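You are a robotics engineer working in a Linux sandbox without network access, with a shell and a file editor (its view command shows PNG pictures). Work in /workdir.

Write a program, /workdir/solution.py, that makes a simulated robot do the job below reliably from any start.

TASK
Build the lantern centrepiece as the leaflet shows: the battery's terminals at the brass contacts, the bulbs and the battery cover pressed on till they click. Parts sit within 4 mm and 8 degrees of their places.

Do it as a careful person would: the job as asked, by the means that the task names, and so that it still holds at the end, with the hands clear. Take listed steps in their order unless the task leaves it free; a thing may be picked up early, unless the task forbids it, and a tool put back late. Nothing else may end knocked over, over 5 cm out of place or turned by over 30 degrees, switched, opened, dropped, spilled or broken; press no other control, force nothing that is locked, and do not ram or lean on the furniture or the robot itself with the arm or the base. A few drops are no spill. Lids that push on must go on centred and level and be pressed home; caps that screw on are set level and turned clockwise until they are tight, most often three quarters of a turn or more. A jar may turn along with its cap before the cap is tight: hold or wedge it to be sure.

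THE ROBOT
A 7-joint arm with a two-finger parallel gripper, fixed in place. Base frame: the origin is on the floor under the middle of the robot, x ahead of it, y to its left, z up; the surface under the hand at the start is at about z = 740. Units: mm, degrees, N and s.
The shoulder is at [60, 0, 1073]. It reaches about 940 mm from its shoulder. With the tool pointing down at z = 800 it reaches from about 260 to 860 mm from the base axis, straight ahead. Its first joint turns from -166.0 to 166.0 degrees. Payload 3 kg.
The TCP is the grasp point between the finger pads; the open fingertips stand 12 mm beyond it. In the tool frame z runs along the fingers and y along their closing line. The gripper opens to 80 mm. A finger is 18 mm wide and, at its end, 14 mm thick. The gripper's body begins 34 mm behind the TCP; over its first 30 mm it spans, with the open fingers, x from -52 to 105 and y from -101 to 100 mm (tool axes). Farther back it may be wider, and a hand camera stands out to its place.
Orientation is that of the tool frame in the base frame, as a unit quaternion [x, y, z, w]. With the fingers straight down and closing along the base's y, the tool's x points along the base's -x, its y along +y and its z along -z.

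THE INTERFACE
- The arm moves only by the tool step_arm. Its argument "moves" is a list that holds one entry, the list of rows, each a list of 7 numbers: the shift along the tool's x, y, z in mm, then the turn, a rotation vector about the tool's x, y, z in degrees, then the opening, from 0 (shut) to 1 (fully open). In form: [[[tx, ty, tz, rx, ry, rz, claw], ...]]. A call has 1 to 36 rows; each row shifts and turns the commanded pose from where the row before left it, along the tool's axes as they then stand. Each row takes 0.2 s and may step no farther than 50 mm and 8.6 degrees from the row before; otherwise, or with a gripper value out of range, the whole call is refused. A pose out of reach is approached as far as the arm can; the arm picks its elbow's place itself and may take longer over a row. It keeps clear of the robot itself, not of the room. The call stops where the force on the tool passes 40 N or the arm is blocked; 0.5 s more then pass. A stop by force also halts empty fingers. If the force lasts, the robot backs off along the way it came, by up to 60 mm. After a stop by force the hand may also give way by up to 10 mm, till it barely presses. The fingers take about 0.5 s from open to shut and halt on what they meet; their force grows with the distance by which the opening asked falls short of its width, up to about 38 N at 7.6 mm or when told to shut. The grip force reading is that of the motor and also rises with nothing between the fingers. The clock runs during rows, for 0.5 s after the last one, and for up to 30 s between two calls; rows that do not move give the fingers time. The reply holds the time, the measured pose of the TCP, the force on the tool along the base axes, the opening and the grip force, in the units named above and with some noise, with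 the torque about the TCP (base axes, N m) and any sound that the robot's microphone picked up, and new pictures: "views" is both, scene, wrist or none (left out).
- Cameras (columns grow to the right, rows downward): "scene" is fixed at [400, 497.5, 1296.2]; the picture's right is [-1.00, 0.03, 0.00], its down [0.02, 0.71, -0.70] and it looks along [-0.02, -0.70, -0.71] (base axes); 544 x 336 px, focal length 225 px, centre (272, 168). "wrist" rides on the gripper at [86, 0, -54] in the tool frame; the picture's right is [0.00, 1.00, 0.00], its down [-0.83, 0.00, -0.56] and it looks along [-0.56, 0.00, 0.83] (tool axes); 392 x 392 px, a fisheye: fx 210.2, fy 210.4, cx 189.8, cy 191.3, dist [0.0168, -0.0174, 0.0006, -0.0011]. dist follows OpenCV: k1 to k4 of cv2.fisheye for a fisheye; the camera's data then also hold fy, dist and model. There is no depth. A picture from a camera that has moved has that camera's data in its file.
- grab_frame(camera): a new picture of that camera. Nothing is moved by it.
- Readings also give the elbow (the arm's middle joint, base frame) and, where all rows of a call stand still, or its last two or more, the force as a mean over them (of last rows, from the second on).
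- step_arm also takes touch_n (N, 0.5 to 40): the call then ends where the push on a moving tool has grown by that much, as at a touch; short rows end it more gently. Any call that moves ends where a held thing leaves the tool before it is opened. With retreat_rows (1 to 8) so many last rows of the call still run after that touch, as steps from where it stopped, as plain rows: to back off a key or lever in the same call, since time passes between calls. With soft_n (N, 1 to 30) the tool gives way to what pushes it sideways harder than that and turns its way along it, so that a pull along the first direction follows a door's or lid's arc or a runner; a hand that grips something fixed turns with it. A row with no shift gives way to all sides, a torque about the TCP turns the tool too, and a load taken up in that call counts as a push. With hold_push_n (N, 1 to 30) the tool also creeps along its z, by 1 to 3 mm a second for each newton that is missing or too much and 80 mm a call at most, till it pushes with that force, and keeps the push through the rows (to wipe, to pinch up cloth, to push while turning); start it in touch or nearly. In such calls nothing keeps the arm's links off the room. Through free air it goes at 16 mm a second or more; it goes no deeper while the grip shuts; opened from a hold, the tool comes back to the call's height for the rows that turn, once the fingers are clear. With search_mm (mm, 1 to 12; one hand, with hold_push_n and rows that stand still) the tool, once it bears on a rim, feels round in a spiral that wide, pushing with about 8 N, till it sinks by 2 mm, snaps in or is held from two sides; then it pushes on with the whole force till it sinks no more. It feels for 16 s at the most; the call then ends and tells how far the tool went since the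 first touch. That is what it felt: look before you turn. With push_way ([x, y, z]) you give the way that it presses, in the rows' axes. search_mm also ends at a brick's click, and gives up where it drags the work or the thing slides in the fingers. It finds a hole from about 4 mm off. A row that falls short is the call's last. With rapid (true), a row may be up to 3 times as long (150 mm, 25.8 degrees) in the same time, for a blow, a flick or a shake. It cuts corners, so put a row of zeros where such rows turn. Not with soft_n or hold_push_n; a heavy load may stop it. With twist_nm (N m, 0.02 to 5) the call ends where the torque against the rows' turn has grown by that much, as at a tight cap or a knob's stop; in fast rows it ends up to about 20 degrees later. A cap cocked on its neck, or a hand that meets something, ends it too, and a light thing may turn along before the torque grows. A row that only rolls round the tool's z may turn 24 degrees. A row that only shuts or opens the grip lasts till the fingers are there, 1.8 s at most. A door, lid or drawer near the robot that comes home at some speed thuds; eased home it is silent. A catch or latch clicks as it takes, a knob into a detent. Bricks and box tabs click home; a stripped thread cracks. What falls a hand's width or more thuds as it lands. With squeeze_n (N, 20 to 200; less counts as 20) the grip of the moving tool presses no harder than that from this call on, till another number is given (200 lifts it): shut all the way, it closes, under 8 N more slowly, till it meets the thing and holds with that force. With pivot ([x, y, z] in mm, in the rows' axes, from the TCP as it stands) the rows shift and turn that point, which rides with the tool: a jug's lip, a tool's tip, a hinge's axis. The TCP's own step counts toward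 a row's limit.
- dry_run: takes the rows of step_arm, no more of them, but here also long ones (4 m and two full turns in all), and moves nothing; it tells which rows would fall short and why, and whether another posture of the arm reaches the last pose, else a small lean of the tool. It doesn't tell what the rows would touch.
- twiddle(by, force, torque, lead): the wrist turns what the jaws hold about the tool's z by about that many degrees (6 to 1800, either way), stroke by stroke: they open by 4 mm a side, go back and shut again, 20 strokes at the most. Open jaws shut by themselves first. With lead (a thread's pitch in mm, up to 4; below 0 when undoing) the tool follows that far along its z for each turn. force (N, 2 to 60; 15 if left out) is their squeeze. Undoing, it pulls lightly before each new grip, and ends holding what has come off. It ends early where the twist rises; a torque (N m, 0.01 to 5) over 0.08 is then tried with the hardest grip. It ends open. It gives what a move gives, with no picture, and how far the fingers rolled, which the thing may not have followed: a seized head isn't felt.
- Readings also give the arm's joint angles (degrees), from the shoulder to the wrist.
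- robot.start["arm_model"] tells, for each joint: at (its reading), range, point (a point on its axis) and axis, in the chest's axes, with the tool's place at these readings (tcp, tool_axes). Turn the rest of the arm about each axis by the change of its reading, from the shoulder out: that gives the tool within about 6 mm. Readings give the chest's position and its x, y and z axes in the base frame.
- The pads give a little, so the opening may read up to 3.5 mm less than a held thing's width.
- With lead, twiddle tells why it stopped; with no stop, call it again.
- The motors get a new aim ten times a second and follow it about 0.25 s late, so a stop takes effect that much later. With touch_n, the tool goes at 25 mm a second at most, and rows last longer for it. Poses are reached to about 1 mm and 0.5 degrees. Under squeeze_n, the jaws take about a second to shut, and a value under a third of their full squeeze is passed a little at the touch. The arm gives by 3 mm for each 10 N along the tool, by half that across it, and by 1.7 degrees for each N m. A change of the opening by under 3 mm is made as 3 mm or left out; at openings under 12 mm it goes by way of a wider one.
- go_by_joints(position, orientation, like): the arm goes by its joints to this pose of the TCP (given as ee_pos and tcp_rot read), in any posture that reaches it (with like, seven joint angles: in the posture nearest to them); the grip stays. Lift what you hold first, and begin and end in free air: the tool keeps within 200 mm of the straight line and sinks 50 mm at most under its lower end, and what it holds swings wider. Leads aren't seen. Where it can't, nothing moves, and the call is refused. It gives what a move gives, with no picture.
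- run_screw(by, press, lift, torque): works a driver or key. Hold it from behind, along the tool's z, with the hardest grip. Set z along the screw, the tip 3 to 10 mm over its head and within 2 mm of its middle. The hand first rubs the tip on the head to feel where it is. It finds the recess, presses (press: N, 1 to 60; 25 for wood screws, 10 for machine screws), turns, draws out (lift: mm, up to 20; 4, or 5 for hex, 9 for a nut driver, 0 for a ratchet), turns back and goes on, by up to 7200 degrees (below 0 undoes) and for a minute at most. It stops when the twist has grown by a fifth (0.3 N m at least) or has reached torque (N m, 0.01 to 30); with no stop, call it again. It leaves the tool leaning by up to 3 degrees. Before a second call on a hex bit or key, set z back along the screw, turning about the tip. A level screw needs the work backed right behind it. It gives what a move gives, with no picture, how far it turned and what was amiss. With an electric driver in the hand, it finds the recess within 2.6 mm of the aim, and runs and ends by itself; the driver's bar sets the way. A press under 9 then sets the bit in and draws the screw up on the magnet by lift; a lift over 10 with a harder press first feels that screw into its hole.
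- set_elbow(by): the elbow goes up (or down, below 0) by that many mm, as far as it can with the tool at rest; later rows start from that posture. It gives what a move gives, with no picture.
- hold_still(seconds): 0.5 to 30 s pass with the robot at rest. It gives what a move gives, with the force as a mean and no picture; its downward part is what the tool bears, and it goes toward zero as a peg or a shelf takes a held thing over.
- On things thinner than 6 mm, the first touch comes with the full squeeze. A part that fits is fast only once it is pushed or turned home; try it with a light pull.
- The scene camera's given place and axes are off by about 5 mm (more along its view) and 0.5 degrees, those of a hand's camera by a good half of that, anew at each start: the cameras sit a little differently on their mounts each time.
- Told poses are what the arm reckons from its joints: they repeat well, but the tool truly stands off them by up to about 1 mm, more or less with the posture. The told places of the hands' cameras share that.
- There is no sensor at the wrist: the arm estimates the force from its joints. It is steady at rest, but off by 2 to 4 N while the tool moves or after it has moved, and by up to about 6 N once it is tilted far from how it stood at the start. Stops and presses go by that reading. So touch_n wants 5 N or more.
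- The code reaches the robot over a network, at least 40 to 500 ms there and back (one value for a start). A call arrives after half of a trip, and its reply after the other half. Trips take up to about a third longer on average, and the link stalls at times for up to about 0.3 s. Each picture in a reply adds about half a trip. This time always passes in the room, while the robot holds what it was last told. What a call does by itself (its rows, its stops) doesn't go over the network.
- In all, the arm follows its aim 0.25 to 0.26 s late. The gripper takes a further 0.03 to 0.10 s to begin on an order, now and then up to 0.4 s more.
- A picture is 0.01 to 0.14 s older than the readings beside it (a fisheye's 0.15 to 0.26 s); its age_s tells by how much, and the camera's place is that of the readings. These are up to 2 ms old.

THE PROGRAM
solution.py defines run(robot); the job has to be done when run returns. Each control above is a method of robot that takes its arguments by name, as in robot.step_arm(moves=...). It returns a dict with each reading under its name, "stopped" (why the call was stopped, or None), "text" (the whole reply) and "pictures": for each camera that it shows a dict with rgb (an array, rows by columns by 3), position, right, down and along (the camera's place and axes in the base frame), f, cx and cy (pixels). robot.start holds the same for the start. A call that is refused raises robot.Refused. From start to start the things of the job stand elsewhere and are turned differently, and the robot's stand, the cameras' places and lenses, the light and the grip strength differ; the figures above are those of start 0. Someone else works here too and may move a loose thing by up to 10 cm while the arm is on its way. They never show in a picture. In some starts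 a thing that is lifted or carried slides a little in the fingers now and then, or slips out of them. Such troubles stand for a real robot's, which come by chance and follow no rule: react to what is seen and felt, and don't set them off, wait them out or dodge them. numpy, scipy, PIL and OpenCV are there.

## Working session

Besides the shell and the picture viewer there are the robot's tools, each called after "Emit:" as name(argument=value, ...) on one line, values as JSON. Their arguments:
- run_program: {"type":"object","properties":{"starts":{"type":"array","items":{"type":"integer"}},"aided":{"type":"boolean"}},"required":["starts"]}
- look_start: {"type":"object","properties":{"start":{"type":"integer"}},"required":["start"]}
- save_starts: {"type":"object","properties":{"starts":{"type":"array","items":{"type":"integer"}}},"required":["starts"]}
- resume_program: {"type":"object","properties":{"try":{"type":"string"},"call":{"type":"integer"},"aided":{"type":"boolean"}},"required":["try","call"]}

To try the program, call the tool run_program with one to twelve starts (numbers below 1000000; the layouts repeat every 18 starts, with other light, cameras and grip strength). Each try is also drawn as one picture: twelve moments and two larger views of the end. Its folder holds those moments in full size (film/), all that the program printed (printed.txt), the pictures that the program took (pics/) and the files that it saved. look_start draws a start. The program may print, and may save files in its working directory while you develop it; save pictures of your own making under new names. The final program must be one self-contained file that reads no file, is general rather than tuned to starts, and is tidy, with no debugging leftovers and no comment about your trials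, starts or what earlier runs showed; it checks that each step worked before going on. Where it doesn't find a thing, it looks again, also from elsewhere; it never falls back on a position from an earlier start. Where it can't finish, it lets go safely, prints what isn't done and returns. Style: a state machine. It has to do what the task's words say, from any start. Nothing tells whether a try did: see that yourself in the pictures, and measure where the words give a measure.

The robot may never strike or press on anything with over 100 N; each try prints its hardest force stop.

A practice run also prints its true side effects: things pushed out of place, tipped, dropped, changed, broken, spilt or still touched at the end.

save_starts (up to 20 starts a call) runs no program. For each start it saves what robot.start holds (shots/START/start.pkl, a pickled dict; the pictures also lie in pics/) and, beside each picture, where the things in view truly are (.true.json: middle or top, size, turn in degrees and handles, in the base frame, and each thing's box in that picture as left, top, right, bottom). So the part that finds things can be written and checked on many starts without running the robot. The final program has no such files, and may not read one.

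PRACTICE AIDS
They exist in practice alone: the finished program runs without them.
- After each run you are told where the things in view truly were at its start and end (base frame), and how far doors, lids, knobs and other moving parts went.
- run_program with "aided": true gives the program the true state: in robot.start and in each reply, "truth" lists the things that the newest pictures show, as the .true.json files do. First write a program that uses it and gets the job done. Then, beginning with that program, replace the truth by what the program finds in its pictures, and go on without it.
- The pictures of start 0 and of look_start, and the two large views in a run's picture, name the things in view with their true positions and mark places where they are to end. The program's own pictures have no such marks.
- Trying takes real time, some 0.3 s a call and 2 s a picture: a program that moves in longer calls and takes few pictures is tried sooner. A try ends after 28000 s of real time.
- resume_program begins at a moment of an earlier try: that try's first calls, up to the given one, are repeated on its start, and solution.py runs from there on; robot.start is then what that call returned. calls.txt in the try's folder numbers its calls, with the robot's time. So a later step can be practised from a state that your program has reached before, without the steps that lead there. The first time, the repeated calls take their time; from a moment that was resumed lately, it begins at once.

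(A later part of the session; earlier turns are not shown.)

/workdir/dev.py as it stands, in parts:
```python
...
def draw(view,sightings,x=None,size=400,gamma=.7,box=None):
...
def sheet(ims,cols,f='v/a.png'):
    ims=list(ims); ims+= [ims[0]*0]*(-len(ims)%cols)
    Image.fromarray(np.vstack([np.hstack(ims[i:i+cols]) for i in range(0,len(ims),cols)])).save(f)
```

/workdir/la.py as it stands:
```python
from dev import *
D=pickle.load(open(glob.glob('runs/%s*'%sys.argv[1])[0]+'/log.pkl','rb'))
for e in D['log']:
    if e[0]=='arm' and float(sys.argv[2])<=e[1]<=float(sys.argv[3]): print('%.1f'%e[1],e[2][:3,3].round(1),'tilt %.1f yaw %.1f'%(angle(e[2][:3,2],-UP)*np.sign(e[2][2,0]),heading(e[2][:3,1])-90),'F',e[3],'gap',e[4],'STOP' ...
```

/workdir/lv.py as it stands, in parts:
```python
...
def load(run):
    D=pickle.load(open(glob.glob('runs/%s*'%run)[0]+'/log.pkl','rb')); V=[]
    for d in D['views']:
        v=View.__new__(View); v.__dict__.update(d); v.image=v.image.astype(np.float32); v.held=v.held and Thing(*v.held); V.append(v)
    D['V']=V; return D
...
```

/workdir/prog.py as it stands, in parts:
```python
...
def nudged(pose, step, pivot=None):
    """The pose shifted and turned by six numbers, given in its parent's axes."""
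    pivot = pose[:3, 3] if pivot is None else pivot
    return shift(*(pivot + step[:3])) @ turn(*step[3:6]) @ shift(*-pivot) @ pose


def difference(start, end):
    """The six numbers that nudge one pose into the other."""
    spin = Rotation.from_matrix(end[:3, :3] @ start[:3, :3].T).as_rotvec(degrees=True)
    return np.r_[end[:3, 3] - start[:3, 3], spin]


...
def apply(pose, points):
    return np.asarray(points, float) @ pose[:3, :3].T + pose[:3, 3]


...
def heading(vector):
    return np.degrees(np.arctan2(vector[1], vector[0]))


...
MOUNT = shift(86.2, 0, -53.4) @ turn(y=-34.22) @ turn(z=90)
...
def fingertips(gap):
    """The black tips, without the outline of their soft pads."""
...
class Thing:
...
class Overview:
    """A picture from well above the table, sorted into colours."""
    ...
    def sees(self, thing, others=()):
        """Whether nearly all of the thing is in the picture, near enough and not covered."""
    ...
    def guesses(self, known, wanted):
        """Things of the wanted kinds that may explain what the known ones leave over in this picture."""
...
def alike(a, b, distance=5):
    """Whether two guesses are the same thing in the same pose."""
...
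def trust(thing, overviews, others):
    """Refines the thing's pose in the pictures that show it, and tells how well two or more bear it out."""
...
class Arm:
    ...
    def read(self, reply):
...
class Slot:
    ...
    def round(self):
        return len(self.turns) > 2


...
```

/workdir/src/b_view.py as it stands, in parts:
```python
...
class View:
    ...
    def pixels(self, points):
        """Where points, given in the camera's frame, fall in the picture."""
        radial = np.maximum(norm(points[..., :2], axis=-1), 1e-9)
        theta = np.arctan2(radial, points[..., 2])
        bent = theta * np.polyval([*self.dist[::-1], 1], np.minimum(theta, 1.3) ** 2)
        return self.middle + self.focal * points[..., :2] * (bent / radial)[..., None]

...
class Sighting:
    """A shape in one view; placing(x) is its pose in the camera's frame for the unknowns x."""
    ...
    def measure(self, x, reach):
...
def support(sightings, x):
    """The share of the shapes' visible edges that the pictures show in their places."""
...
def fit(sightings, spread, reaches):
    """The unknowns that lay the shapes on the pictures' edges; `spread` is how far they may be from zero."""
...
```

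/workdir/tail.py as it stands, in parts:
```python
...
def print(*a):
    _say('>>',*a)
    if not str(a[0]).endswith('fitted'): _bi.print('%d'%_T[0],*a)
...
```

View /workdir/v/a.png

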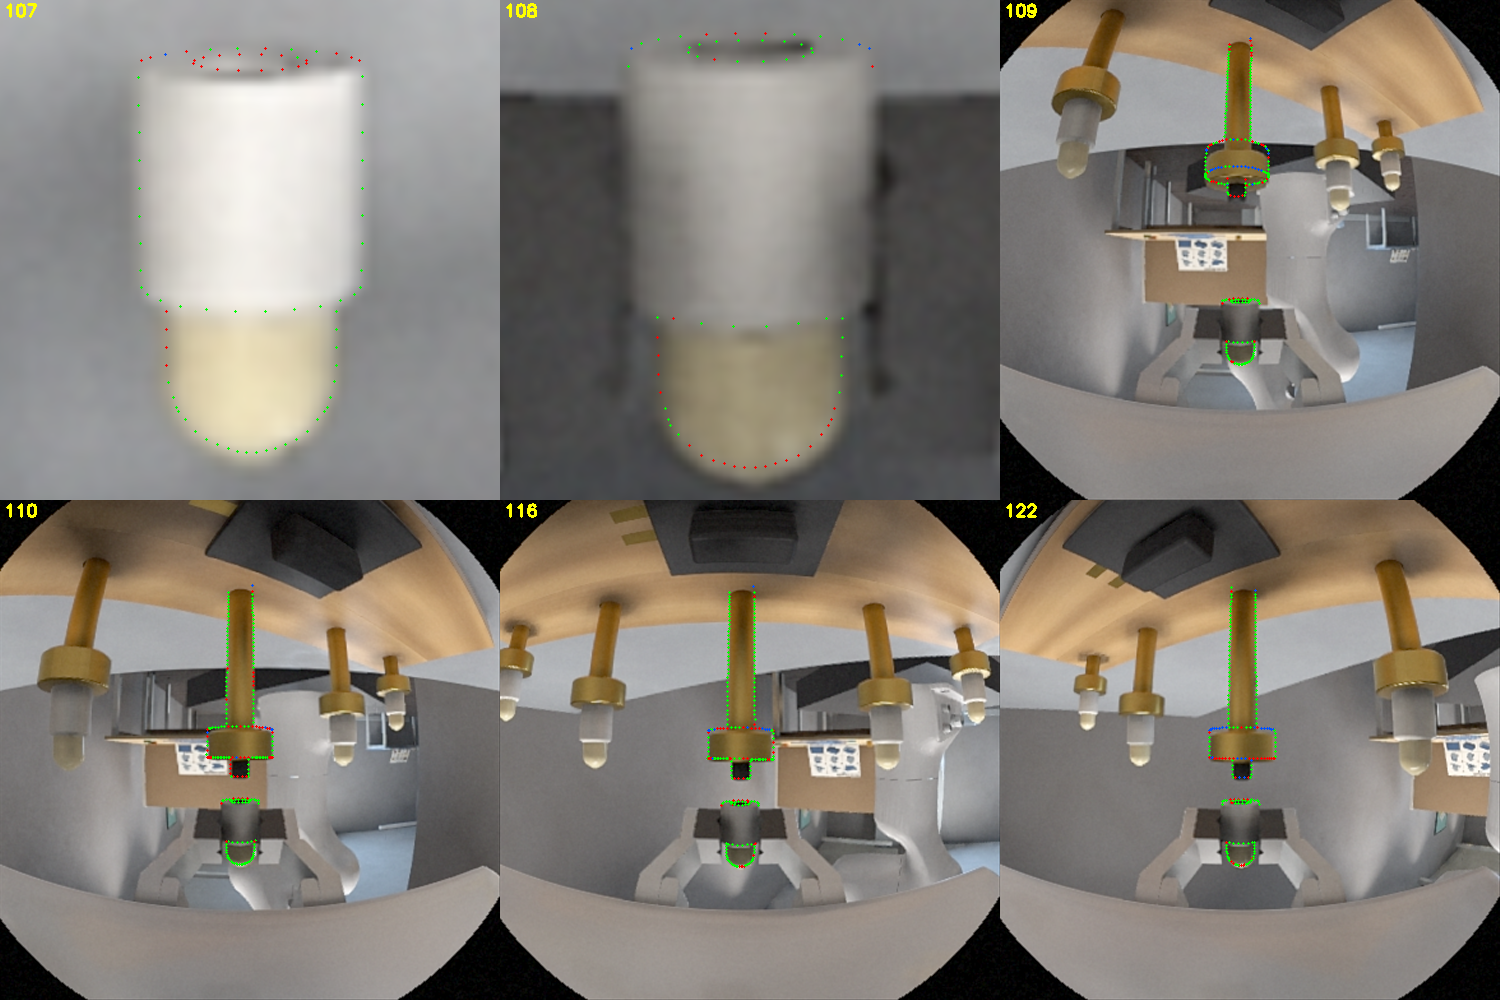

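```bash
cd /workdir && export OMP_NUM_THREADS=1 OPENBLAS_NUM_THREADS=1 && cat > t28.py <<'E'
from lv import *
for run in sorted(sum([glob.glob('runs/%s*'%a) for a in sys.argv[1:]],[])):
    D=pickle.load(open(run+'/log.pkl','rb')); L=open(run+'/log.txt').read().splitlines(); out=[]; n=None
    for l in L:
        w=l.split()
        if w[1]=='INSERT': n=0; kind=w[-1] if w[-1]!='stem' and w[-1]!='lantern' else w[-1]; snap=0
        elif n is not None and w[1]=='!' : n+=('stopped' in l); snap|='snap' in l
        elif n is not None and w[1].isupper(): out.append(kind[:2]+str(n)+('*' if snap else '')+('' if w[1]=='CHECK' else '!')); n=None
    print(run[5:],'table %.1f'%D['table'],difference(MOUNT,D['mount']).round(1),' '.join(out))
E
python3 t28.py 011 012 013 014
```

```text
011_start1 table 739.1 [-3.  -2.   1.8 -0.3 -0.2 -0.3] ba0! co1*! st0! st0! st0! st0! st0! bu6!
011_start17 table 739.3 [-3.2 -2.9  8.1 -0.4  0.1 -0.5] ba0! co1*! st0! st0! st0!
011_start2 table 739.4 [-0.4  1.2  6.1  0.3 -0.   0.5] ba0! co1*! st0! st1! st1! st0! st0! bu1*! bu1*! bu1*! bu1*! bu1*! la1! la2! la1! la1! la1!
011_start3 table 739.1 [-0.5 -1.7 -0.6 -0.2  0.1 -0. ] ba0! co1*! st0! st0! st0! st0! st0! bu1*! bu2*! bu2*! bu1*! bu1*! la1! la1! la1! la1! la1!
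011_start4 table 738.6 [-2.  -3.3 -4.  -0.   0.  -0.4] ba1! co1*! st0! st11! st2! st0! st1! st1! bu2*! bu1*! bu1*! bu1*!
011_start5 table 738.9 [-1.4 -1.1 -0.5  0.   0.1 -0.3] ba0! co1*! st1! st0! st0! st0! st5! bu1*! bu1*! bu1*! bu1*! bu8*! la1! la2! la1! la1! la0!
012_start40 table 739.3 [-0.8 -0.8  0.4 -0.   0.1 -0.1] ba0 co0! co1* st0 st1 st1 st1 st0 bu1* bu5 bu3* bu1* bu1* la4 la0! la0! la0!
012_start42 table 739.0 [ 1.2 -2.1 -1.2  0.   0.4 -0.2] ba0 co1* st0 st0! st1 st0 st1 st1 bu3* bu1* bu1* bu1* bu2* la1 la0 la1 la1 la1
012_start53 table 739.6 [ 3.4 -0.1 -5.8 -0.1 -0.  -0.2] ba0 co1* st0 st0 st0 st0 st0 bu1 bu3* bu11!
013_start43 table 738.9 [-1.5  2.1  3.3 -0.1 -0.1 -0.4] ba0 co1* st1 st1 st0 st1 st1 bu1* bu1* bu3* bu1* bu1* la1 la1 la1 la1 la1
013_start44 table 739.4 [ 3.7 -1.5  1.5 -0.4 -0.1  0.3] ba0 co11! co1* st1 st0 st1 st0 st22! st0 bu1* bu1* bu1* bu3* bu1* la1 la0 la1 la1 la1
013_start45 table 738.9 [ 2.3  0.1 -1.6 -0.1  0.1 -0. ] ba0 co1* st1 st1 st1 st1 st0 bu1* bu1* bu1* bu3* bu1* la1 la1 la1 la1 la1
013_start53 table 739.6 [ 3.3 -0.1 -5.8 -0.   0.  -0.2] ba0 co1* st0 st0 st0 st7 st0 bu1* bu1* bu1* bu3* bu3* la1 la1 la0 la1 la1
014_start64 table 738.6 [ 3.1  1.5 -4.4 -0.4 -0.1 -0.1] ba0 co1* st1 st1 st1 st0 st0 bu6 bu1* bu3* bu3* bu1* la1 la1 la1 la0 la1
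014_start65 table 739.0 [ 0.5 -0.2 -0.2 -0.3  0.3 -0.2] ba0 co1* st0 st1 st0 st0 st0 bu1 bu1 bu1* bu3* bu1* la1 la1 la1 la1 la1
014_start66 table 738.7 [ 2.  -2.5  0.4 -0.1 -0.2 -0.2] ba0 co1* st0 st0 st0 st0 st0 bu1* bu1* bu1* bu1* bu1* la1 la1 la1 la1 la1
014_start67 table 739.2 [-2.3 -1.2  1.6 -0.2 -0.4 -0.1] ba0 co1* st0 st1 st1 st0 st0 bu1* bu1 bu2* bu1* bu1* la1 la1 la1 la1 la1
014_start68 table 737.1 [ 2.5  0.  -8.4 -0.2 -0.  -0.4] ba1 co1* st1 st1 st1 st1 st1 bu1* bu1 bu3* bu1* bu11! bu11! bu7* la1 la1 la1 la1 la1
014_start69 table 738.8 [-1.8 -0.4  3.5 -0.2 -0.5  0. ] ba0 co1* st1 st1 st0 st1 st1 bu1* bu1* bu1* bu1* bu1* la1 la1 la1 la1 la1
014_start70 table 739.3 [-2.4  2.9  0.1  0.   0.2  0. ] ba0 co1* st1 st1 st1 st0 st1 bu5* bu1* bu1* bu3* bu3* la1 la1 la0 la1 la1
```

```bash
cd /workdir && export OMP_NUM_THREADS=1 OPENBLAS_NUM_THREADS=1 && cat > t29.py <<'E'
from lv import *
def calib(foot,views,sz,st=8):
    def of_foot(view):
        return Sighting(view, foot.shape, lambda x: inv(view.tool @ nudged(MOUNT, x)) @ nudged(foot.pose, x[6:]))
    feet = [of_foot(view) for view in views]
    tips = [Sighting(view, fingertips(round(view.gap)), lambda x: inv(nudged(MOUNT, x)), hand_hides=False) for view in views]
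    x = fit(feet + tips*bool(st), (8, 8, 8, 0.8, 0.8, 0.8, 12, 12, sz, 0, 0, 8), (12, 8, 5, 3, 2, 1.5, 1.5))
    return x,support(feet,x),support(tips,x),feet,tips
def cviews(D):
    t0=[e[1] for e in D['log'] if e[0]=='state' and e[2]=='survey'][0]
    V=[v for v in D['V'] if v.t>t0][:4]; st=[e for e in D['log'] if e[0]=='state' and e[2]=='calibrate'][0]
    f=Thing(*st[3][0]); f.pose=f.pose.copy(); f.pose[2,3]=740; return f,V
if __name__=='__main__':
  for run in sorted(glob.glob('runs/014*')+glob.glob('runs/013*')):
    D=load(run[5:]); f,V=cviews(D); o=run[5:]
    for sz,st in ((5,1),(0.1,1),(0.1,0)):
        x,a,b,_,_=calib(f,V,sz,st); o+=' | %s z%.1f %.2f %.2f'%(x[:5].round(1),x[8],a,b)
    print(o)
E
python3 t29.py; python3 la.py 014_start65 596 632
```

```text
013_start43 | [-1.5  2.1  3.3 -0.1 -0.1] z-1.1 0.93 0.95 | [-1.4  2.2  3.2 -0.1 -0.2] z-0.1 0.88 0.92 | [-1.5  2.9  2.1  0.1 -0.1] z0.0 0.94 0.23
013_start44 | [ 3.7 -1.5  1.5 -0.4 -0.1] z-0.6 0.92 0.92 | [ 3.8 -1.5  1.5 -0.4 -0.2] z-0.0 0.91 0.91 | [ 3.5 -1.1  0.9 -0.3 -0. ] z-0.0 0.92 0.61
013_start45 | [ 2.3  0.1 -1.6 -0.1  0.1] z-1.1 0.94 0.91 | [ 2.5 -0.  -1.7 -0.1  0.1] z-0.1 0.90 0.87 | [ 2.1  0.6 -2.9  0.   0.2] z-0.0 0.95 0.32
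013_start53 | [ 3.3 -0.1 -5.8 -0.   0. ] z-0.4 0.93 0.93 | [ 3.4 -0.1 -5.8 -0.1 -0. ] z-0.0 0.92 0.93 | [ 2.9  0.6 -6.3  0.1  0.1] z-0.0 0.93 0.62
014_start64 | [ 3.1  1.5 -4.4 -0.4 -0.1] z-1.4 0.93 0.92 | [ 3.3  1.6 -4.5 -0.4 -0.1] z-0.1 0.86 0.89 | [ 2.9  2.2 -6.1 -0.2  0. ] z0.0 0.94 0.22
014_start65 | [ 0.5 -0.2 -0.2 -0.3  0.3] z-1.0 0.93 0.94 | [ 0.5 -0.3 -0.2 -0.3  0.2] z-0.1 0.89 0.93 | [ 0.   0.3 -1.2 -0.2  0.4] z-0.0 0.92 0.37
014_start66 | [ 2.  -2.5  0.4 -0.1 -0.2] z-1.3 0.91 0.90 | [ 2.1 -2.5  0.4 -0.1 -0.3] z-0.1 0.86 0.88 | [ 1.5 -1.1 -1.   0.2 -0.1] z-0.0 0.92 0.24
014_start67 | [-2.3 -1.2  1.6 -0.2 -0.4] z-0.8 0.91 0.93 | [-2.3 -1.2  1.5 -0.2 -0.4] z-0.0 0.89 0.92 | [-2.4 -0.5  0.6 -0.1 -0.4] z0.0 0.92 0.38
014_start68 | [ 2.6  0.7 -8.   0.1 -0.2] z-4.0 0.94 0.93 | [ 1.8  0.5 -9.2 -0.   0.5] z-0.0 0.79 0.92 | [  3.7   0.2 -11.8   0.   -0.3] z-0.0 0.94 0.14
014_start69 | [-1.8 -0.4  3.5 -0.2 -0.5] z-1.2 0.92 0.91 | [-1.6 -0.5  3.5 -0.3 -0.6] z-0.1 0.88 0.89 | [-1.5  0.1  2.4 -0.1 -0.5] z-0.0 0.93 0.31
014_start70 | [-2.4  2.9  0.1  0.1  0.2] z-0.7 0.93 0.94 | [-2.4  2.9  0.   0.   0.2] z-0.1 0.91 0.94 | [-2.8  3.6 -0.6  0.2  0.3] z-0.0 0.93 0.48
598.0 [561.2 229.4 810.9] tilt 78.2 yaw 84.9 F [ 0.3 -5.4 -1.8] gap 15.2 STOP 
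599.3 [561.3 229.5 810.8] tilt 78.3 yaw 84.8 F [ 0.2 -5.6  0.3] gap 15.2  
600.6 [561.1 229.2 810.6] tilt 78.3 yaw 84.9 F [ 0.  -5.2  5.8] gap 15.2  
601.9 [561.  229.7 810.5] tilt 78.4 yaw 84.9 F [-0.3 -5.7  8.5] gap 15.2  
603.2 [561.6 230.  809.7] tilt 78.4 yaw 84.9 F [-1.5 -6.4 11.1] gap 15.6  
604.5 [561.2 229.7 809.3] tilt 78.4 yaw 84.8 F [-0.7 -6.2 11.9] gap 15.2  
605.8 [561.2 229.6 809.2] tilt 78.6 yaw 84.8 F [-2.1 -7.6 15.3] gap 15.2  
607.1 [561.1 229.3 808.9] tilt 78.6 yaw 84.8 F [-2.7 -7.8 17.9] gap 15.2  
608.5 [561.  229.2 808.9] tilt 78.7 yaw 84.8 F [-3.4 -7.8 20.8] gap 15.2  
609.7 [561.  229.2 808.8] tilt 78.9 yaw 84.7 F [-4.  -7.9 23.6] gap 15.2  
611.1 [561.3 229.3 808.8] tilt 79.0 yaw 84.7 F [-6.  -8.2 29.4] gap 15.2  
612.3 [561.2 229.2 809. ] tilt 78.4 yaw 84.9 F [-2.3 -5.9  7.3] gap 15.2  
613.6 [560.7 229.5 809. ] tilt 78.4 yaw 84.9 F [-0.9 -5.4  4.1] gap 15.2  
615.5 [560.7 229.5 809.2] tilt 78.2 yaw 84.8 F [-0.9 -4.8 -3. ] gap 34.2  
617.2 [560.6 229.  848. ] tilt 78.2 yaw 84.9 F [ 0.2 -4.7 -3.1] gap 34.2  
618.6 [560.7 229.3 847.6] tilt 78.2 yaw 84.8 F [ 0.1 -5.2 -3.5] gap 34.2  
620.5 [560.5 228.6 892.6] tilt 78.2 yaw 84.9 F [ 0.4 -4.8 -1.3] gap 34.2  
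622.5 [560.8 228.7 892.7] tilt 78.2 yaw 84.8 F [ 0.5 -4.8 -1.2] gap 0.0  
623.7 [560.6 229.  921.8] tilt 78.2 yaw 84.9 F [-0.5 -5.1 -2.1] gap 0.0  
625.6 [543.3 226.2 882.6] tilt 38.1 yaw 75.9 F [ 0.6 -3.1 -1.3] gap 0.0  
627.6 [560.  221.4 923.1] tilt -0.3 yaw 55.0 F [-1.   0.2  2.9] gap 0.0  
628.7 [560.1 221.9 896.9] tilt 0.3 yaw 55.0 F [-0.2 -1.6  1. ] gap 0.0  
630.1 [559.5 222.5 850.9] tilt 0.2 yaw 55.2 F [-0.8 -1.1  0.9] gap 0.0  
```

```bash
cd /workdir && export OMP_NUM_THREADS=1 OPENBLAS_NUM_THREADS=1 && for r in 013_start43 014_start64 014_start65 014_start67 014_start68 014_start69 014_start70; do echo $r; awk '/PRESS/{p=1} p&&/ ! /{print} /CHECK/{p=0}' runs/$r/log.txt | sed -e 's/: the force on the tool changed.*got \[\]//' | cut -c1-120; done; cat > t30.py <<'E'
from t29 import *
ims=[]
for run in ('014_start68','014_start69'):
    D=load(run); f,V=cviews(D); x,a,b,feet,tips=calib(f,V,5,1)
    for k in (0,1):
        t=tips[k]; t.measure(x,1.5); p=t.view.pixels(apply(t.placing(x),t.points))
        for side in (p[:,0]<196,p[:,0]>196):
            c=p[side].mean(0); ims.append(draw(t.view,[t],size=380,box=(c[0],c[1],28),x=x) if 'x' in draw.__code__.co_varnames else None)
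sheet(ims,4)
E
grep -n "def draw" -A22 dev.py
```

```text
013_start43
 558.0    ! stopped in row 13 [520.1 205.8 839.3] F [0.1 0.5 3.0] gap 0.0
014_start64
 573.9    ! stopped in row 11 [647.5 236.2 839.8] F [-0.2 2.2 1.7] gap 0.0
 583.7    ! None ['heard: snap'] [649.7 237.0 838.3] F [-0.7 0.7 16.0] gap 0.0
014_start65
 633.0    ! stopped in row 10 [560.5 221.8 840.5] F [-0.8 0.2 2.7] gap 0.0
 642.1    ! None ['heard: snap'] [561.7 222.8 839.0] F [-0.6 -1.1 16.0] gap 0.0
 732.1    ! stopped in row 11 [535.4 -57.3 840.4] F [-0.5 -0.7 1.9] gap 0.0
 739.9    ! None ['heard: snap'] [536.3 -57.2 839.1] F [-2.2 -0.1 14.9] gap 0.0
014_start67
 488.1    ! stopped in row 12 [487.3 53.1 839.4] F [0.3 -1.1 1.7] gap 0.0
 576.9    ! stopped in row 12 [413.9 322.8 840.7] F [-3.1 0.9 -0.4] gap 0.0
 583.3    ! None ['heard: snap'] [414.4 323.4 839.1] F [-1.4 -1.5 12.5] gap 0.0
 778.0    ! stopped in row 13 [451.4 188.9 889.4] F [-1.7 -1.0 0.8] gap 0.0
014_start68
 532.2    ! stopped in row 11 [527.9 -163.7 840.5] F [0.0 -0.3 2.4] gap 0.0
 538.0    ! None ['heard: snap'] [528.0 -164.0 838.7] F [0.8 -1.2 13.9] gap 0.0
014_start69
 546.1    ! stopped in row 12 [638.4 70.9 839.0] F [1.0 1.4 1.2] gap 0.0
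014_start70
 736.6    ! stopped in row 12 [571.8 73.0 840.0] F [0.1 -0.1 1.8] gap 0.0
18:def draw(view,sightings,x=None,size=400,gamma=.7,box=None):
19-    uv=np.vstack([view.pixels(apply(s.placing(x),s.points)) for s in sightings])
20-    if len(uv)==0: return np.zeros((size,size,3),np.uint8)
21-    m=(uv.min(0)+uv.max(0))/2; h=max(25,np.abs(uv-m).max()*1.15)
22-    if box: m,h=np.array(box[:2]),box[2]
23-    k=size/2/h
24-    im=cv2.warpAffine(view.image,np.array([[k,0,size/2-k*m[0]],[0,k,size/2-k*m[1]]]),(size,size),flags=cv2.INTER_CUBIC)
25-    im=(255*(im.clip(0,255)/255.)**gamma).astype(np.uint8)
26-    for s in sightings:
27-        p=view.pixels(apply(s.placing(x),s.points)); e=np.full(len(p),9.); e[s.clear]=abs(s.errors(x))
28-        for q,ee in zip((p-m)*k+size/2,e): cv2.circle(im,tuple(np.round(q).astype(int)),1,(0,255,0) if ee<.8 else (255,0,0) if ee<9 else (0,80,255),-1)
29-    return im
30-def show(t,view,others=(),**k):
31-    b=inv(view.camera); s=Sighting(view,t.shape,lambda x:b@t.pose,others); s.measure(None,1.5); return draw(view,[s],**k)
32-def sheet(ims,cols,f='v/a.png'):
33-    ims=list(ims); ims+= [ims[0]*0]*(-len(ims)%cols)
34-    Image.fromarray(np.vstack([np.hstack(ims[i:i+cols]) for i in range(0,len(ims),cols)])).save(f)
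```

```bash
cd /workdir && export OMP_NUM_THREADS=1 OPENBLAS_NUM_THREADS=1 && cat > t30.py <<'E'
from t29 import *
ims=[]
D=load('014_start68'); f,V=cviews(D); x,a,b,feet,tips=calib(f,V,5,1)
print([(v.idx,v.t,v.tool[:3,3].round(0),v.focal,v.gap) for v in V]); print([(e[1],e[2]) for e in D['log'] if e[0]=='state'][:3])
for s in feet: s.measure(x,1.5); ims.append(draw(s.view,[s],x,size=380,box=(196,196,196)))
for k in (0,1):
    t=tips[k]; t.measure(x,1.5); p=t.view.pixels(apply(t.placing(x),t.points))
    for side in (p[:,0]<196,p[:,0]>196):
        c=p[side].mean(0); ims.append(draw(t.view,[t],x,size=380,box=(c[0],c[1],28)))
sheet(ims,4)
E
python3 t30.py
```

```text
[(16, 59.8, array([ 261., -387.,  997.]), array([210.2, 210.4]), 79.9), (17, 62.5, array([ 406., -265.,  997.]), array([210.2, 210.4]), 79.9), (18, 65.2, array([486., -95., 998.]), array([210.2, 210.4]), 79.9), (19, 68.6, array([486.,  94., 997.]), array([210.2, 210.4]), 79.9)]
[(50.8, 'survey'), (101.2, 'survey'), (120.7, 'calibrate')]
```

View /workdir/v/a.png

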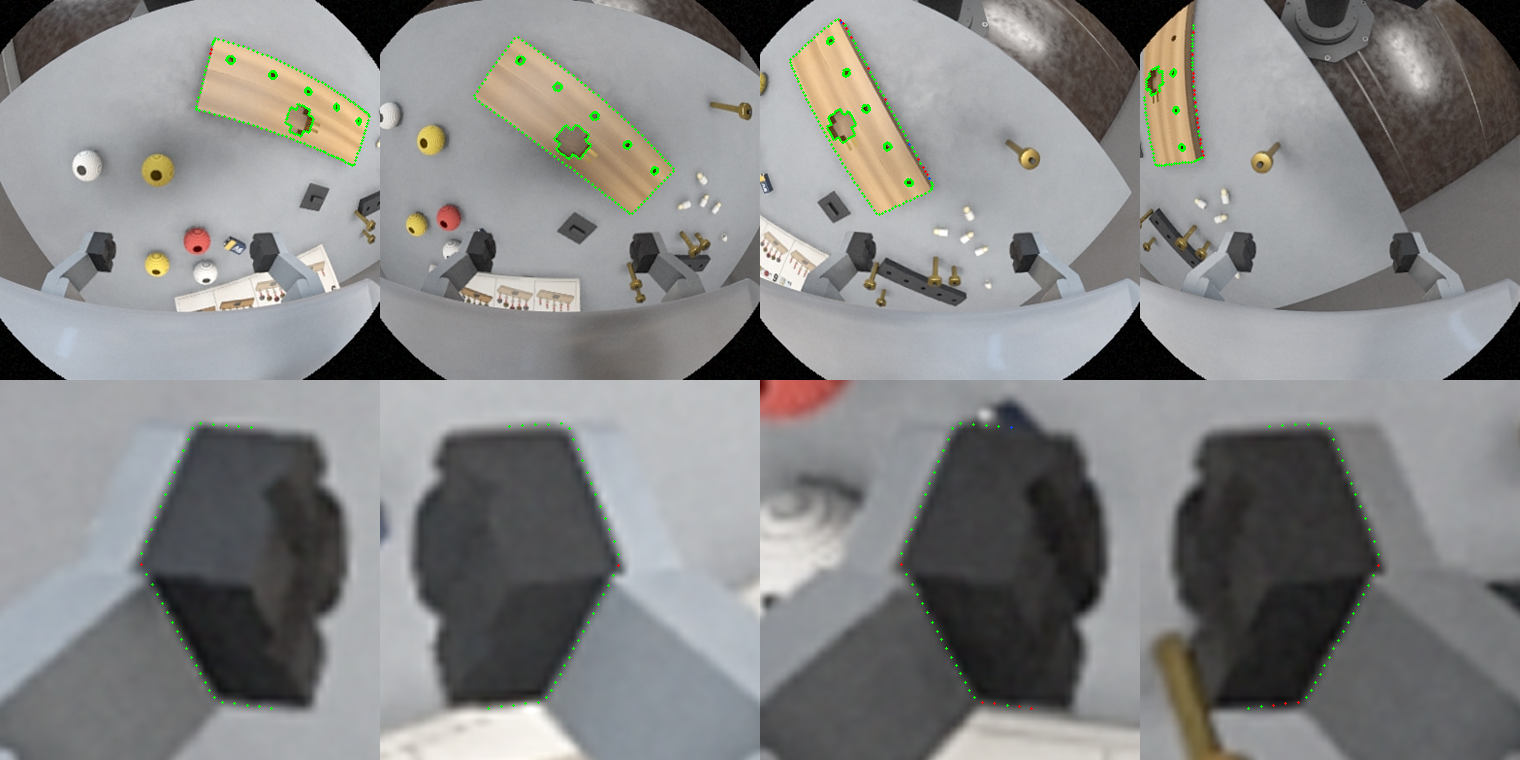

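```bash
cd /workdir && export OMP_NUM_THREADS=1 OPENBLAS_NUM_THREADS=1 && python3 - <<'E'
import json,glob
for k in range(18):
    f=glob.glob(f'shots/{k}/**/*scene*.true.json',recursive=True)[0]; d=json.load(open(f)); d=d if isinstance(d,list) else d.get('things',d)
    t=[t for t in d if 'foot' in t['name']][0]; print(k,t.get('size'),end='; ')
E
echo; cat > t31.py <<'E'
from t29 import *
def cviews(D):
    t1=[e[1] for e in D['log'] if e[0]=='state' and e[2]=='calibrate'][0]; t0=[e[1] for e in D['log'] if e[0]=='state' and e[2]=='survey' and e[1]<t1][-1]
    V=[v for v in D['V'] if v.t>t0][:4]; st=[e for e in D['log'] if e[0]=='state' and e[2]=='calibrate'][0]
    f=Thing(*st[3][0]); f.pose=f.pose.copy(); f.pose[2,3]=740; return f,V
def calf(foot,views,sz,sf=3):
    f0=[v.focal.copy() for v in views]
    def scaled(x): return np.diag([1+x[12]/100,1+x[12]/100,1,1])
    class S(Sighting): pass
    def mk(v,k,fn):
        def placing(x):
            v.focal=f0[k]*(1+x[12]/100); return fn(x)
        return placing
    feet=[Sighting(v,foot.shape,mk(v,k,lambda x,v=v: inv(v.tool@nudged(MOUNT,x))@nudged(foot.pose,x[6:]))) for k,v in enumerate(views)]
    tips=[Sighting(v,fingertips(round(v.gap)),mk(v,k,lambda x: inv(nudged(MOUNT,x))),hand_hides=False) for k,v in enumerate(views)]
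    x=fit(feet+tips,(8,8,8,.8,.8,.8,12,12,sz,0,0,8,sf),(12,8,5,3,2,1.5,1.5)); r=x,support(feet,x),support(tips,x)
    for v,f in zip(views,f0): v.focal=f
    return r
if __name__=='__main__':
  for run in sorted(glob.glob('runs/014*')+glob.glob('runs/013*')):
    D=load(run[5:]); f,V=cviews(D); o=run[5:]+' %s %s'%(V[0].focal,V[0].middle)
    for sz,sf in ((5,0),(5,3),(0.1,3)):
        x,a,b=calf(f,V,sz,sf); o+=' | %s z%.1f f%.2f %.2f %.2f'%(x[[0,2]].round(1),x[8],x[12],a,b)
    print(o)
E
python3 t31.py
```

```text
0 [340.0, 115.0, 28.0]; 1 [340.0, 115.0, 28.0]; 2 [340.0, 115.0, 28.0]; 3 [340.0, 115.0, 28.0]; 4 [340.0, 115.0, 28.0]; 5 [340.0, 115.0, 28.0]; 6 [340.0, 115.0, 28.0]; 7 [340.0, 115.0, 28.0]; 8 [340.0, 115.0, 28.0]; 9 [340.0, 115.0, 28.0]; 10 [340.0, 115.0, 28.0]; 11 [340.0, 115.0, 28.0]; 12 [340.0, 115.0, 28.0]; 13 [340.0, 115.0, 28.0]; 14 [340.0, 115.0, 28.0]; 15 [340.0, 115.0, 28.0]; 16 [340.0, 115.0, 28.0]; 17 [340.0, 115.0, 28.0]; 
013_start43 [210.2 210.4] [189.8 191.3] | [-1.5  3.3] z-1.1 f-0.00 0.93 0.95 | [-1.7  3.7] z-0.7 f-0.33 0.93 0.95 | [-1.9  4.2] z-0.0 f-0.73 0.93 0.94
013_start44 [210.2 210.4] [189.8 191.3] | [3.7 1.5] z-0.6 f0.00 0.92 0.92 | [3.8 1.3] z-0.8 f0.14 0.93 0.92 | [3.5 2. ] z-0.0 f-0.37 0.92 0.92
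013_start45 [210.2 210.4] [189.8 191.3] | [ 2.3 -1.6] z-1.1 f-0.00 0.94 0.91 | [ 2.1 -1.1] z-0.7 f-0.37 0.94 0.91 | [ 1.8 -0.5] z-0.0 f-0.82 0.94 0.91
013_start53 [210.2 210.4] [189.8 191.3] | [ 3.3 -5.8] z-0.4 f0.00 0.93 0.93 | [ 3.4 -6. ] z-0.6 f0.16 0.93 0.93 | [ 3.3 -5.6] z-0.0 f-0.17 0.92 0.93
014_start64 [210.2 210.4] [189.8 191.3] | [ 3.1 -4.4] z-1.4 f-0.00 0.93 0.92 | [ 2.7 -3.6] z-0.7 f-0.62 0.93 0.92 | [ 2.5 -3.1] z-0.0 f-1.03 0.93 0.92
014_start65 [210.2 210.4] [189.8 191.3] | [ 0.5 -0.2] z-1.0 f0.00 0.93 0.94 | [ 0.5 -0.4] z-1.2 f0.11 0.93 0.94 | [0.2 0.5] z-0.0 f-0.55 0.91 0.94
014_start66 [210.2 210.4] [189.8 191.3] | [2.  0.4] z-1.3 f0.00 0.91 0.90 | [2.  0.4] z-1.3 f-0.01 0.91 0.90 | [1.6 1.3] z-0.0 f-0.72 0.89 0.90
014_start67 [210.2 210.4] [189.8 191.3] | [-2.3  1.6] z-0.8 f-0.00 0.91 0.93 | [-2.4  1.9] z-0.5 f-0.26 0.92 0.93 | [-2.5  2.2] z-0.0 f-0.54 0.91 0.93
014_start68 [210.2 210.4] [189.8 191.3] | [ 2.5 -8.4] z-2.9 f-0.00 0.85 0.89 | [ 1.4 -5.7] z-0.7 f-2.01 0.93 0.91 | [ 1.2 -5.1] z-0.0 f-2.45 0.93 0.91
014_start69 [210.2 210.4] [189.8 191.3] | [-1.8  3.5] z-1.2 f-0.00 0.92 0.91 | [-2.   3.9] z-0.8 f-0.33 0.93 0.92 | [-2.2  4.5] z-0.0 f-0.83 0.92 0.91
014_start70 [210.2 210.4] [189.8 191.3] | [-2.4  0.1] z-0.7 f0.00 0.93 0.94 | [-2.3 -0.2] z-1.0 f0.23 0.93 0.94 | [-2.6  0.5] z-0.0 f-0.32 0.92 0.94
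```

```bash
cd /workdir && export OMP_NUM_THREADS=1 OPENBLAS_NUM_THREADS=1 && cat dev.py | head -17; cat > t32.py <<'E'
from lv import *
import prog
def one(run):
    D=load(run); t0=[e[1] for e in D['log'] if e[0]=='state'][0]; V=[v for v in D['V'] if v.t<=t0]
    for v in V: v.mount=MOUNT
    O=[Overview(v,D['white'],740) for v in V]; G=[]
    for o in O:
        for g in o.guesses([],Counter(['foot'])):
            if not any(alike(g,h,3) for h in G): G.append(g)
    out=run+' n=%d sees %d'%(len(G),max([sum(o.sees(g) for o in O) for g in G] or [0]))
    for sp in ((12,12,1,0,0,30),(12,12,8,0,0,30)):
        prog.ON_TABLE=sp; S=[(prog.trust(Thing('foot',g.pose.copy()),O,[]),round(heading(g.pose[:3,0]))) for g in G]; S.sort(reverse=True)
        wrong=[s for s in S if abs((s[1]-S[0][1]+180)%360-180)>30]
        out+=' | %.2f wrong %.2f'%(S[0][0],wrong[0][0] if wrong else 0)
    return out
if __name__=='__main__':
    from multiprocessing import Pool
    for o in Pool(2).map(one,[r[5:] for r in sorted(glob.glob('runs/014*')+glob.glob('runs/013*'))],1): print(o)
E
python3 t32.py
```

```text
import glob,json,sys,time,pickle
import numpy as np, cv2
from PIL import Image
from prog import *
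import prog
np.set_printoptions(suppress=True,precision=2,linewidth=220)
def pic(f):
    d=json.load(open(f.replace('.png','.json'))); d['rgb']=np.array(Image.open(f).convert('RGB')); return d
def rundir(s): return glob.glob('runs/00[89]_start%d'%s)[0]
def survey(s,mount=MOUNT): return [View(pic(f),80,mount) for f in sorted(glob.glob(rundir(s)+'/pics/*wrist.png'))]
NAME={'oak centrepiece foot':'foot','block battery':'battery','battery cover':'cover','lantern bulb':'bulb','stem holder':'holder'}
def thing(t):
    k=NAME.get(t['name'],t['name'].replace('small ','')); c=np.array(t['centre'])
    if k=='bulb' and t['tilt']>45: return Thing(k,shift(c[0],c[1],748)@turn(z=t['yaw'])@turn(y=90)@shift(z=-14.5))
    if k=='leaflet': return Thing(k,shift(c[0],c[1],740)@turn(z=t['yaw'])@shift(y=-95))
    return Thing(k,shift(c[0],c[1],740)@turn(z=t['yaw']))
def truth(s): return [thing(t) for t in json.load(open(rundir(s)+'/data.json'))['truth']]
013_start43 n=16 sees 3 | 0.86 wrong 0.41 | 0.87 wrong 0.41
013_start44 n=16 sees 3 | 0.65 wrong 0.32 | 0.66 wrong 0.32
013_start45 n=14 sees 3 | 0.76 wrong 0.34 | 0.79 wrong 0.36
013_start53 n=18 sees 4 | 0.68 wrong 0.25 | 0.77 wrong 0.40
014_start64 n=16 sees 4 | 0.73 wrong 0.23 | 0.74 wrong 0.32
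014_start65 n=16 sees 2 | 0.72 wrong 0.36 | 0.72 wrong 0.36
014_start66 n=18 sees 4 | 0.81 wrong 0.40 | 0.81 wrong 0.42
014_start67 n=6 sees 3 | 0.71 wrong 0.31 | 0.72 wrong 0.32
014_start68 n=12 sees 3 | 0.30 wrong 0.20 | 0.90 wrong 0.41
014_start69 n=12 sees 3 | 0.55 wrong 0.24 | 0.58 wrong 0.27
014_start70 n=10 sees 3 | 0.76 wrong 0.36 | 0.77 wrong 0.36
```

```bash
cd /workdir && export OMP_NUM_THREADS=1 OPENBLAS_NUM_THREADS=1 && python3 - <<'E'
import pickle
R=pickle.load(open('v/slides.pkl','rb'))
for r in R:
    if r[5]-r[4]>.125 and r[9]>25 and r[6]>3: print('%s %s %d ref %.2f now %.2f best %.2f d %d way %d/%d ray %.0f'%r)
E
grep -B7 ' sag ' runs/014_start64/log.txt runs/014_start70/log.txt -h | cut -c1-110; grep -h 'hold cover\|hold long\|GRASP.*\(cover\|long\)\|CARRY.*\(cover\|long\)' runs/013_start44/log.txt runs/012_start53/log.txt | cut -c1-110
```

```text
013_start53 cover 47 ref 0.76 now 0.24 best 0.69 d 6 way 0/1 ray 57
013_start53 cover 48 ref 0.76 now 0.26 best 0.61 d 6 way 0/1 ray 57
013_start53 bulb 103 ref 0.64 now 0.58 best 0.76 d 4 way 0/3 ray 109
013_start44 cover 31 ref 0.76 now 0.27 best 0.59 d 4 way 0/1 ray 60
013_start44 cover 32 ref 0.76 now 0.23 best 0.49 d 4 way 0/1 ray 60
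013_start44 cover 33 ref 0.76 now 0.29 best 0.87 d 4 way 0/1 ray 60
013_start44 long stem 72 ref 0.68 now 0.42 best 0.57 d 10 way 0/1 ray 91
013_start44 long stem 73 ref 0.68 now 0.60 best 0.75 d 10 way 0/1 ray 92
013_start44 long stem 74 ref 0.68 now 0.62 best 0.75 d 10 way 0/1 ray 92
013_start44 long stem 75 ref 0.68 now 0.53 best 0.67 d 12 way 0/1 ray 92
013_start44 bulb 108 ref 0.69 now 0.63 best 0.76 d 4 way 0/3 ray 113
013_start45 bulb 99 ref 0.66 now 0.60 best 0.77 d 4 way 0/3 ray 120
012_start42 white lantern 128 ref 0.44 now 0.21 best 0.37 d 4 way 0/1 ray 81
012_start42 white lantern 129 ref 0.44 now 0.19 best 0.37 d 4 way 0/1 ray 83
012_start42 white lantern 130 ref 0.44 now 0.17 best 0.38 d 12 way 0/1 ray 83
 471.2 APPROACH call 249 bulb
 479.3    loc found_again bulb [67] [-0.24 -0.18 -0.02 -0.00 -0.00 -0.59] sup [0.80]
 479.3    loc found_again bulb [67] [5.23 2.32 0.21 -0.00 0.00 3.65] sup [0.47]
 479.3    loc found_again bulb [67] [0.91 -1.32 0.16 -0.00 -0.00 -6.20] sup [0.45]
 482.8    loc approach bulb [67, 68] [-0.02 0.37 0.01 -0.00 -0.00 0.56] sup [0.78 0.68]
 482.8 GRASP call 254 bulb
 495.3    hold bulb [69] [0.14 -0.00 0.31 0.00 0.02 -0.00] sup 0.19 gap 15.0
 495.3    sag bulb 69 [1.6 -0.0 5.8 0.0 0.0 -0.0] sup 0.61
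--
 259.4    loc found_again bulb [36] [-0.42 3.63 0.24 0.00 -0.00 0.39] sup [0.46]
 259.4    loc found_again bulb [36] [3.05 1.97 0.12 -0.00 0.00 0.39] sup [0.47]
 263.4    loc approach cover [36, 37] [0.14 0.24 -0.05 -0.00 -0.00 0.27] sup [0.78 0.82]
 263.4 GRASP call 116 cover
 275.7    hold cover [38] [-0.42 -0.05 -0.41 0.02 -0.03 0.00] sup 0.85 gap 13.6
 275.7 CARRY call 123 cover
 284.1    hold cover [39] [-0.02 0.06 -0.27 -0.01 0.01 -0.02] sup 0.20 gap 13.3
 284.1    sag cover 39 [-0.4 -0.1 5.3 0.0 -0.0 -0.0] sup 0.72
 143.8 GRASP call 77 cover
 150.8    hold cover [29] [-0.06 -0.03 -0.09 0.01 -0.02 0.00] sup 0.76 gap 31.1
 154.4    hold cover [30] [-0.18 -0.04 -0.04 0.00 -0.08 0.02] sup 0.71 gap 31.1
 154.4 CARRY call 85 cover
 159.6    hold cover [31] [-0.07 0.01 -0.23 -0.02 0.01 0.02] sup 0.27 gap 31.0
 162.1    hold cover [32] [-0.19 0.01 -0.02 -0.02 0.01 0.03] sup 0.23 gap 31.0
 209.0    hold cover [33] [-0.10 -0.02 -0.18 -0.01 0.01 0.02] sup 0.28 gap 31.0
 225.5 GRASP call 147 cover
 232.9    hold cover [36] [-0.06 0.04 0.24 -0.02 -0.05 0.05] sup 0.75 gap 13.1
 236.6    hold cover [37] [-0.20 0.01 0.35 -0.02 -0.07 0.03] sup 0.73 gap 13.1
 236.6 CARRY call 155 cover
 239.7    hold cover [38] [-0.23 0.04 0.35 -0.03 -0.05 0.04] sup 0.69 gap 13.1
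 242.2    hold cover [39] [-0.21 0.08 0.25 -0.03 -0.00 0.04] sup 0.62 gap 13.1
 428.0 GRASP call 289 long stem
 435.1    hold long stem [71] [-0.05 0.80 -0.67 -0.31 0.05 0.19] sup 0.68 gap 26.5
 439.2    hold long stem [72] [-0.12 0.87 -0.22 -0.28 -0.01 0.17] sup 0.32 gap 26.3
 439.2 CARRY call 297 long stem
 449.0    hold long stem [73] [-0.01 0.77 -0.75 -0.29 0.13 0.18] sup 0.52 gap 26.3
 451.6    hold long stem [74] [-0.14 0.81 -0.71 -0.30 0.07 0.19] sup 0.56 gap 26.3
 540.3    hold long stem [75] [0.02 0.96 -0.39 -0.33 0.06 0.20] sup 0.38 gap 26.3
 559.0 GRASP call 373 long stem
 566.0    hold long stem [78] [-0.44 -0.02 -0.55 -0.02 -0.02 -0.00] sup 0.83 gap 26.5
 569.6    hold long stem [79] [-0.44 0.03 -0.61 -0.05 -0.02 -0.00] sup 0.87 gap 26.5
 569.6 CARRY call 381 long stem
 573.4    hold long stem [80] [-0.51 0.08 -0.56 -0.08 -0.04 -0.00] sup 0.83 gap 26.5
 576.8    hold long stem [81] [-0.30 0.09 -0.61 -0.07 0.02 -0.00] sup 0.82 gap 26.5
 218.7 GRASP call 110 cover
 229.1    hold cover [44] [0.15 -0.04 0.29 0.02 -0.04 -0.01] sup 0.72 gap 13.0
 229.1 CARRY call 117 cover
 234.0    hold cover [45] [0.03 -0.01 0.25 0.01 -0.01 -0.01] sup 0.71 gap 13.0
 236.9    hold cover [46] [0.01 -0.01 0.19 0.00 -0.02 -0.00] sup 0.62 gap 13.0
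 446.8 GRASP call 254 long stem
 457.2    hold long stem [74] [-0.27 -0.88 -0.12 0.42 -0.06 0.00] sup 0.84 gap 26.5
 457.2 CARRY call 261 long stem
 464.6    hold long stem [75] [-0.34 -0.75 -0.05 0.36 -0.12 0.00] sup 0.83 gap 26.5
 467.6    hold long stem [76] [-0.15 -0.79 -0.05 0.38 -0.05 0.00] sup 0.85 gap 26.5
```

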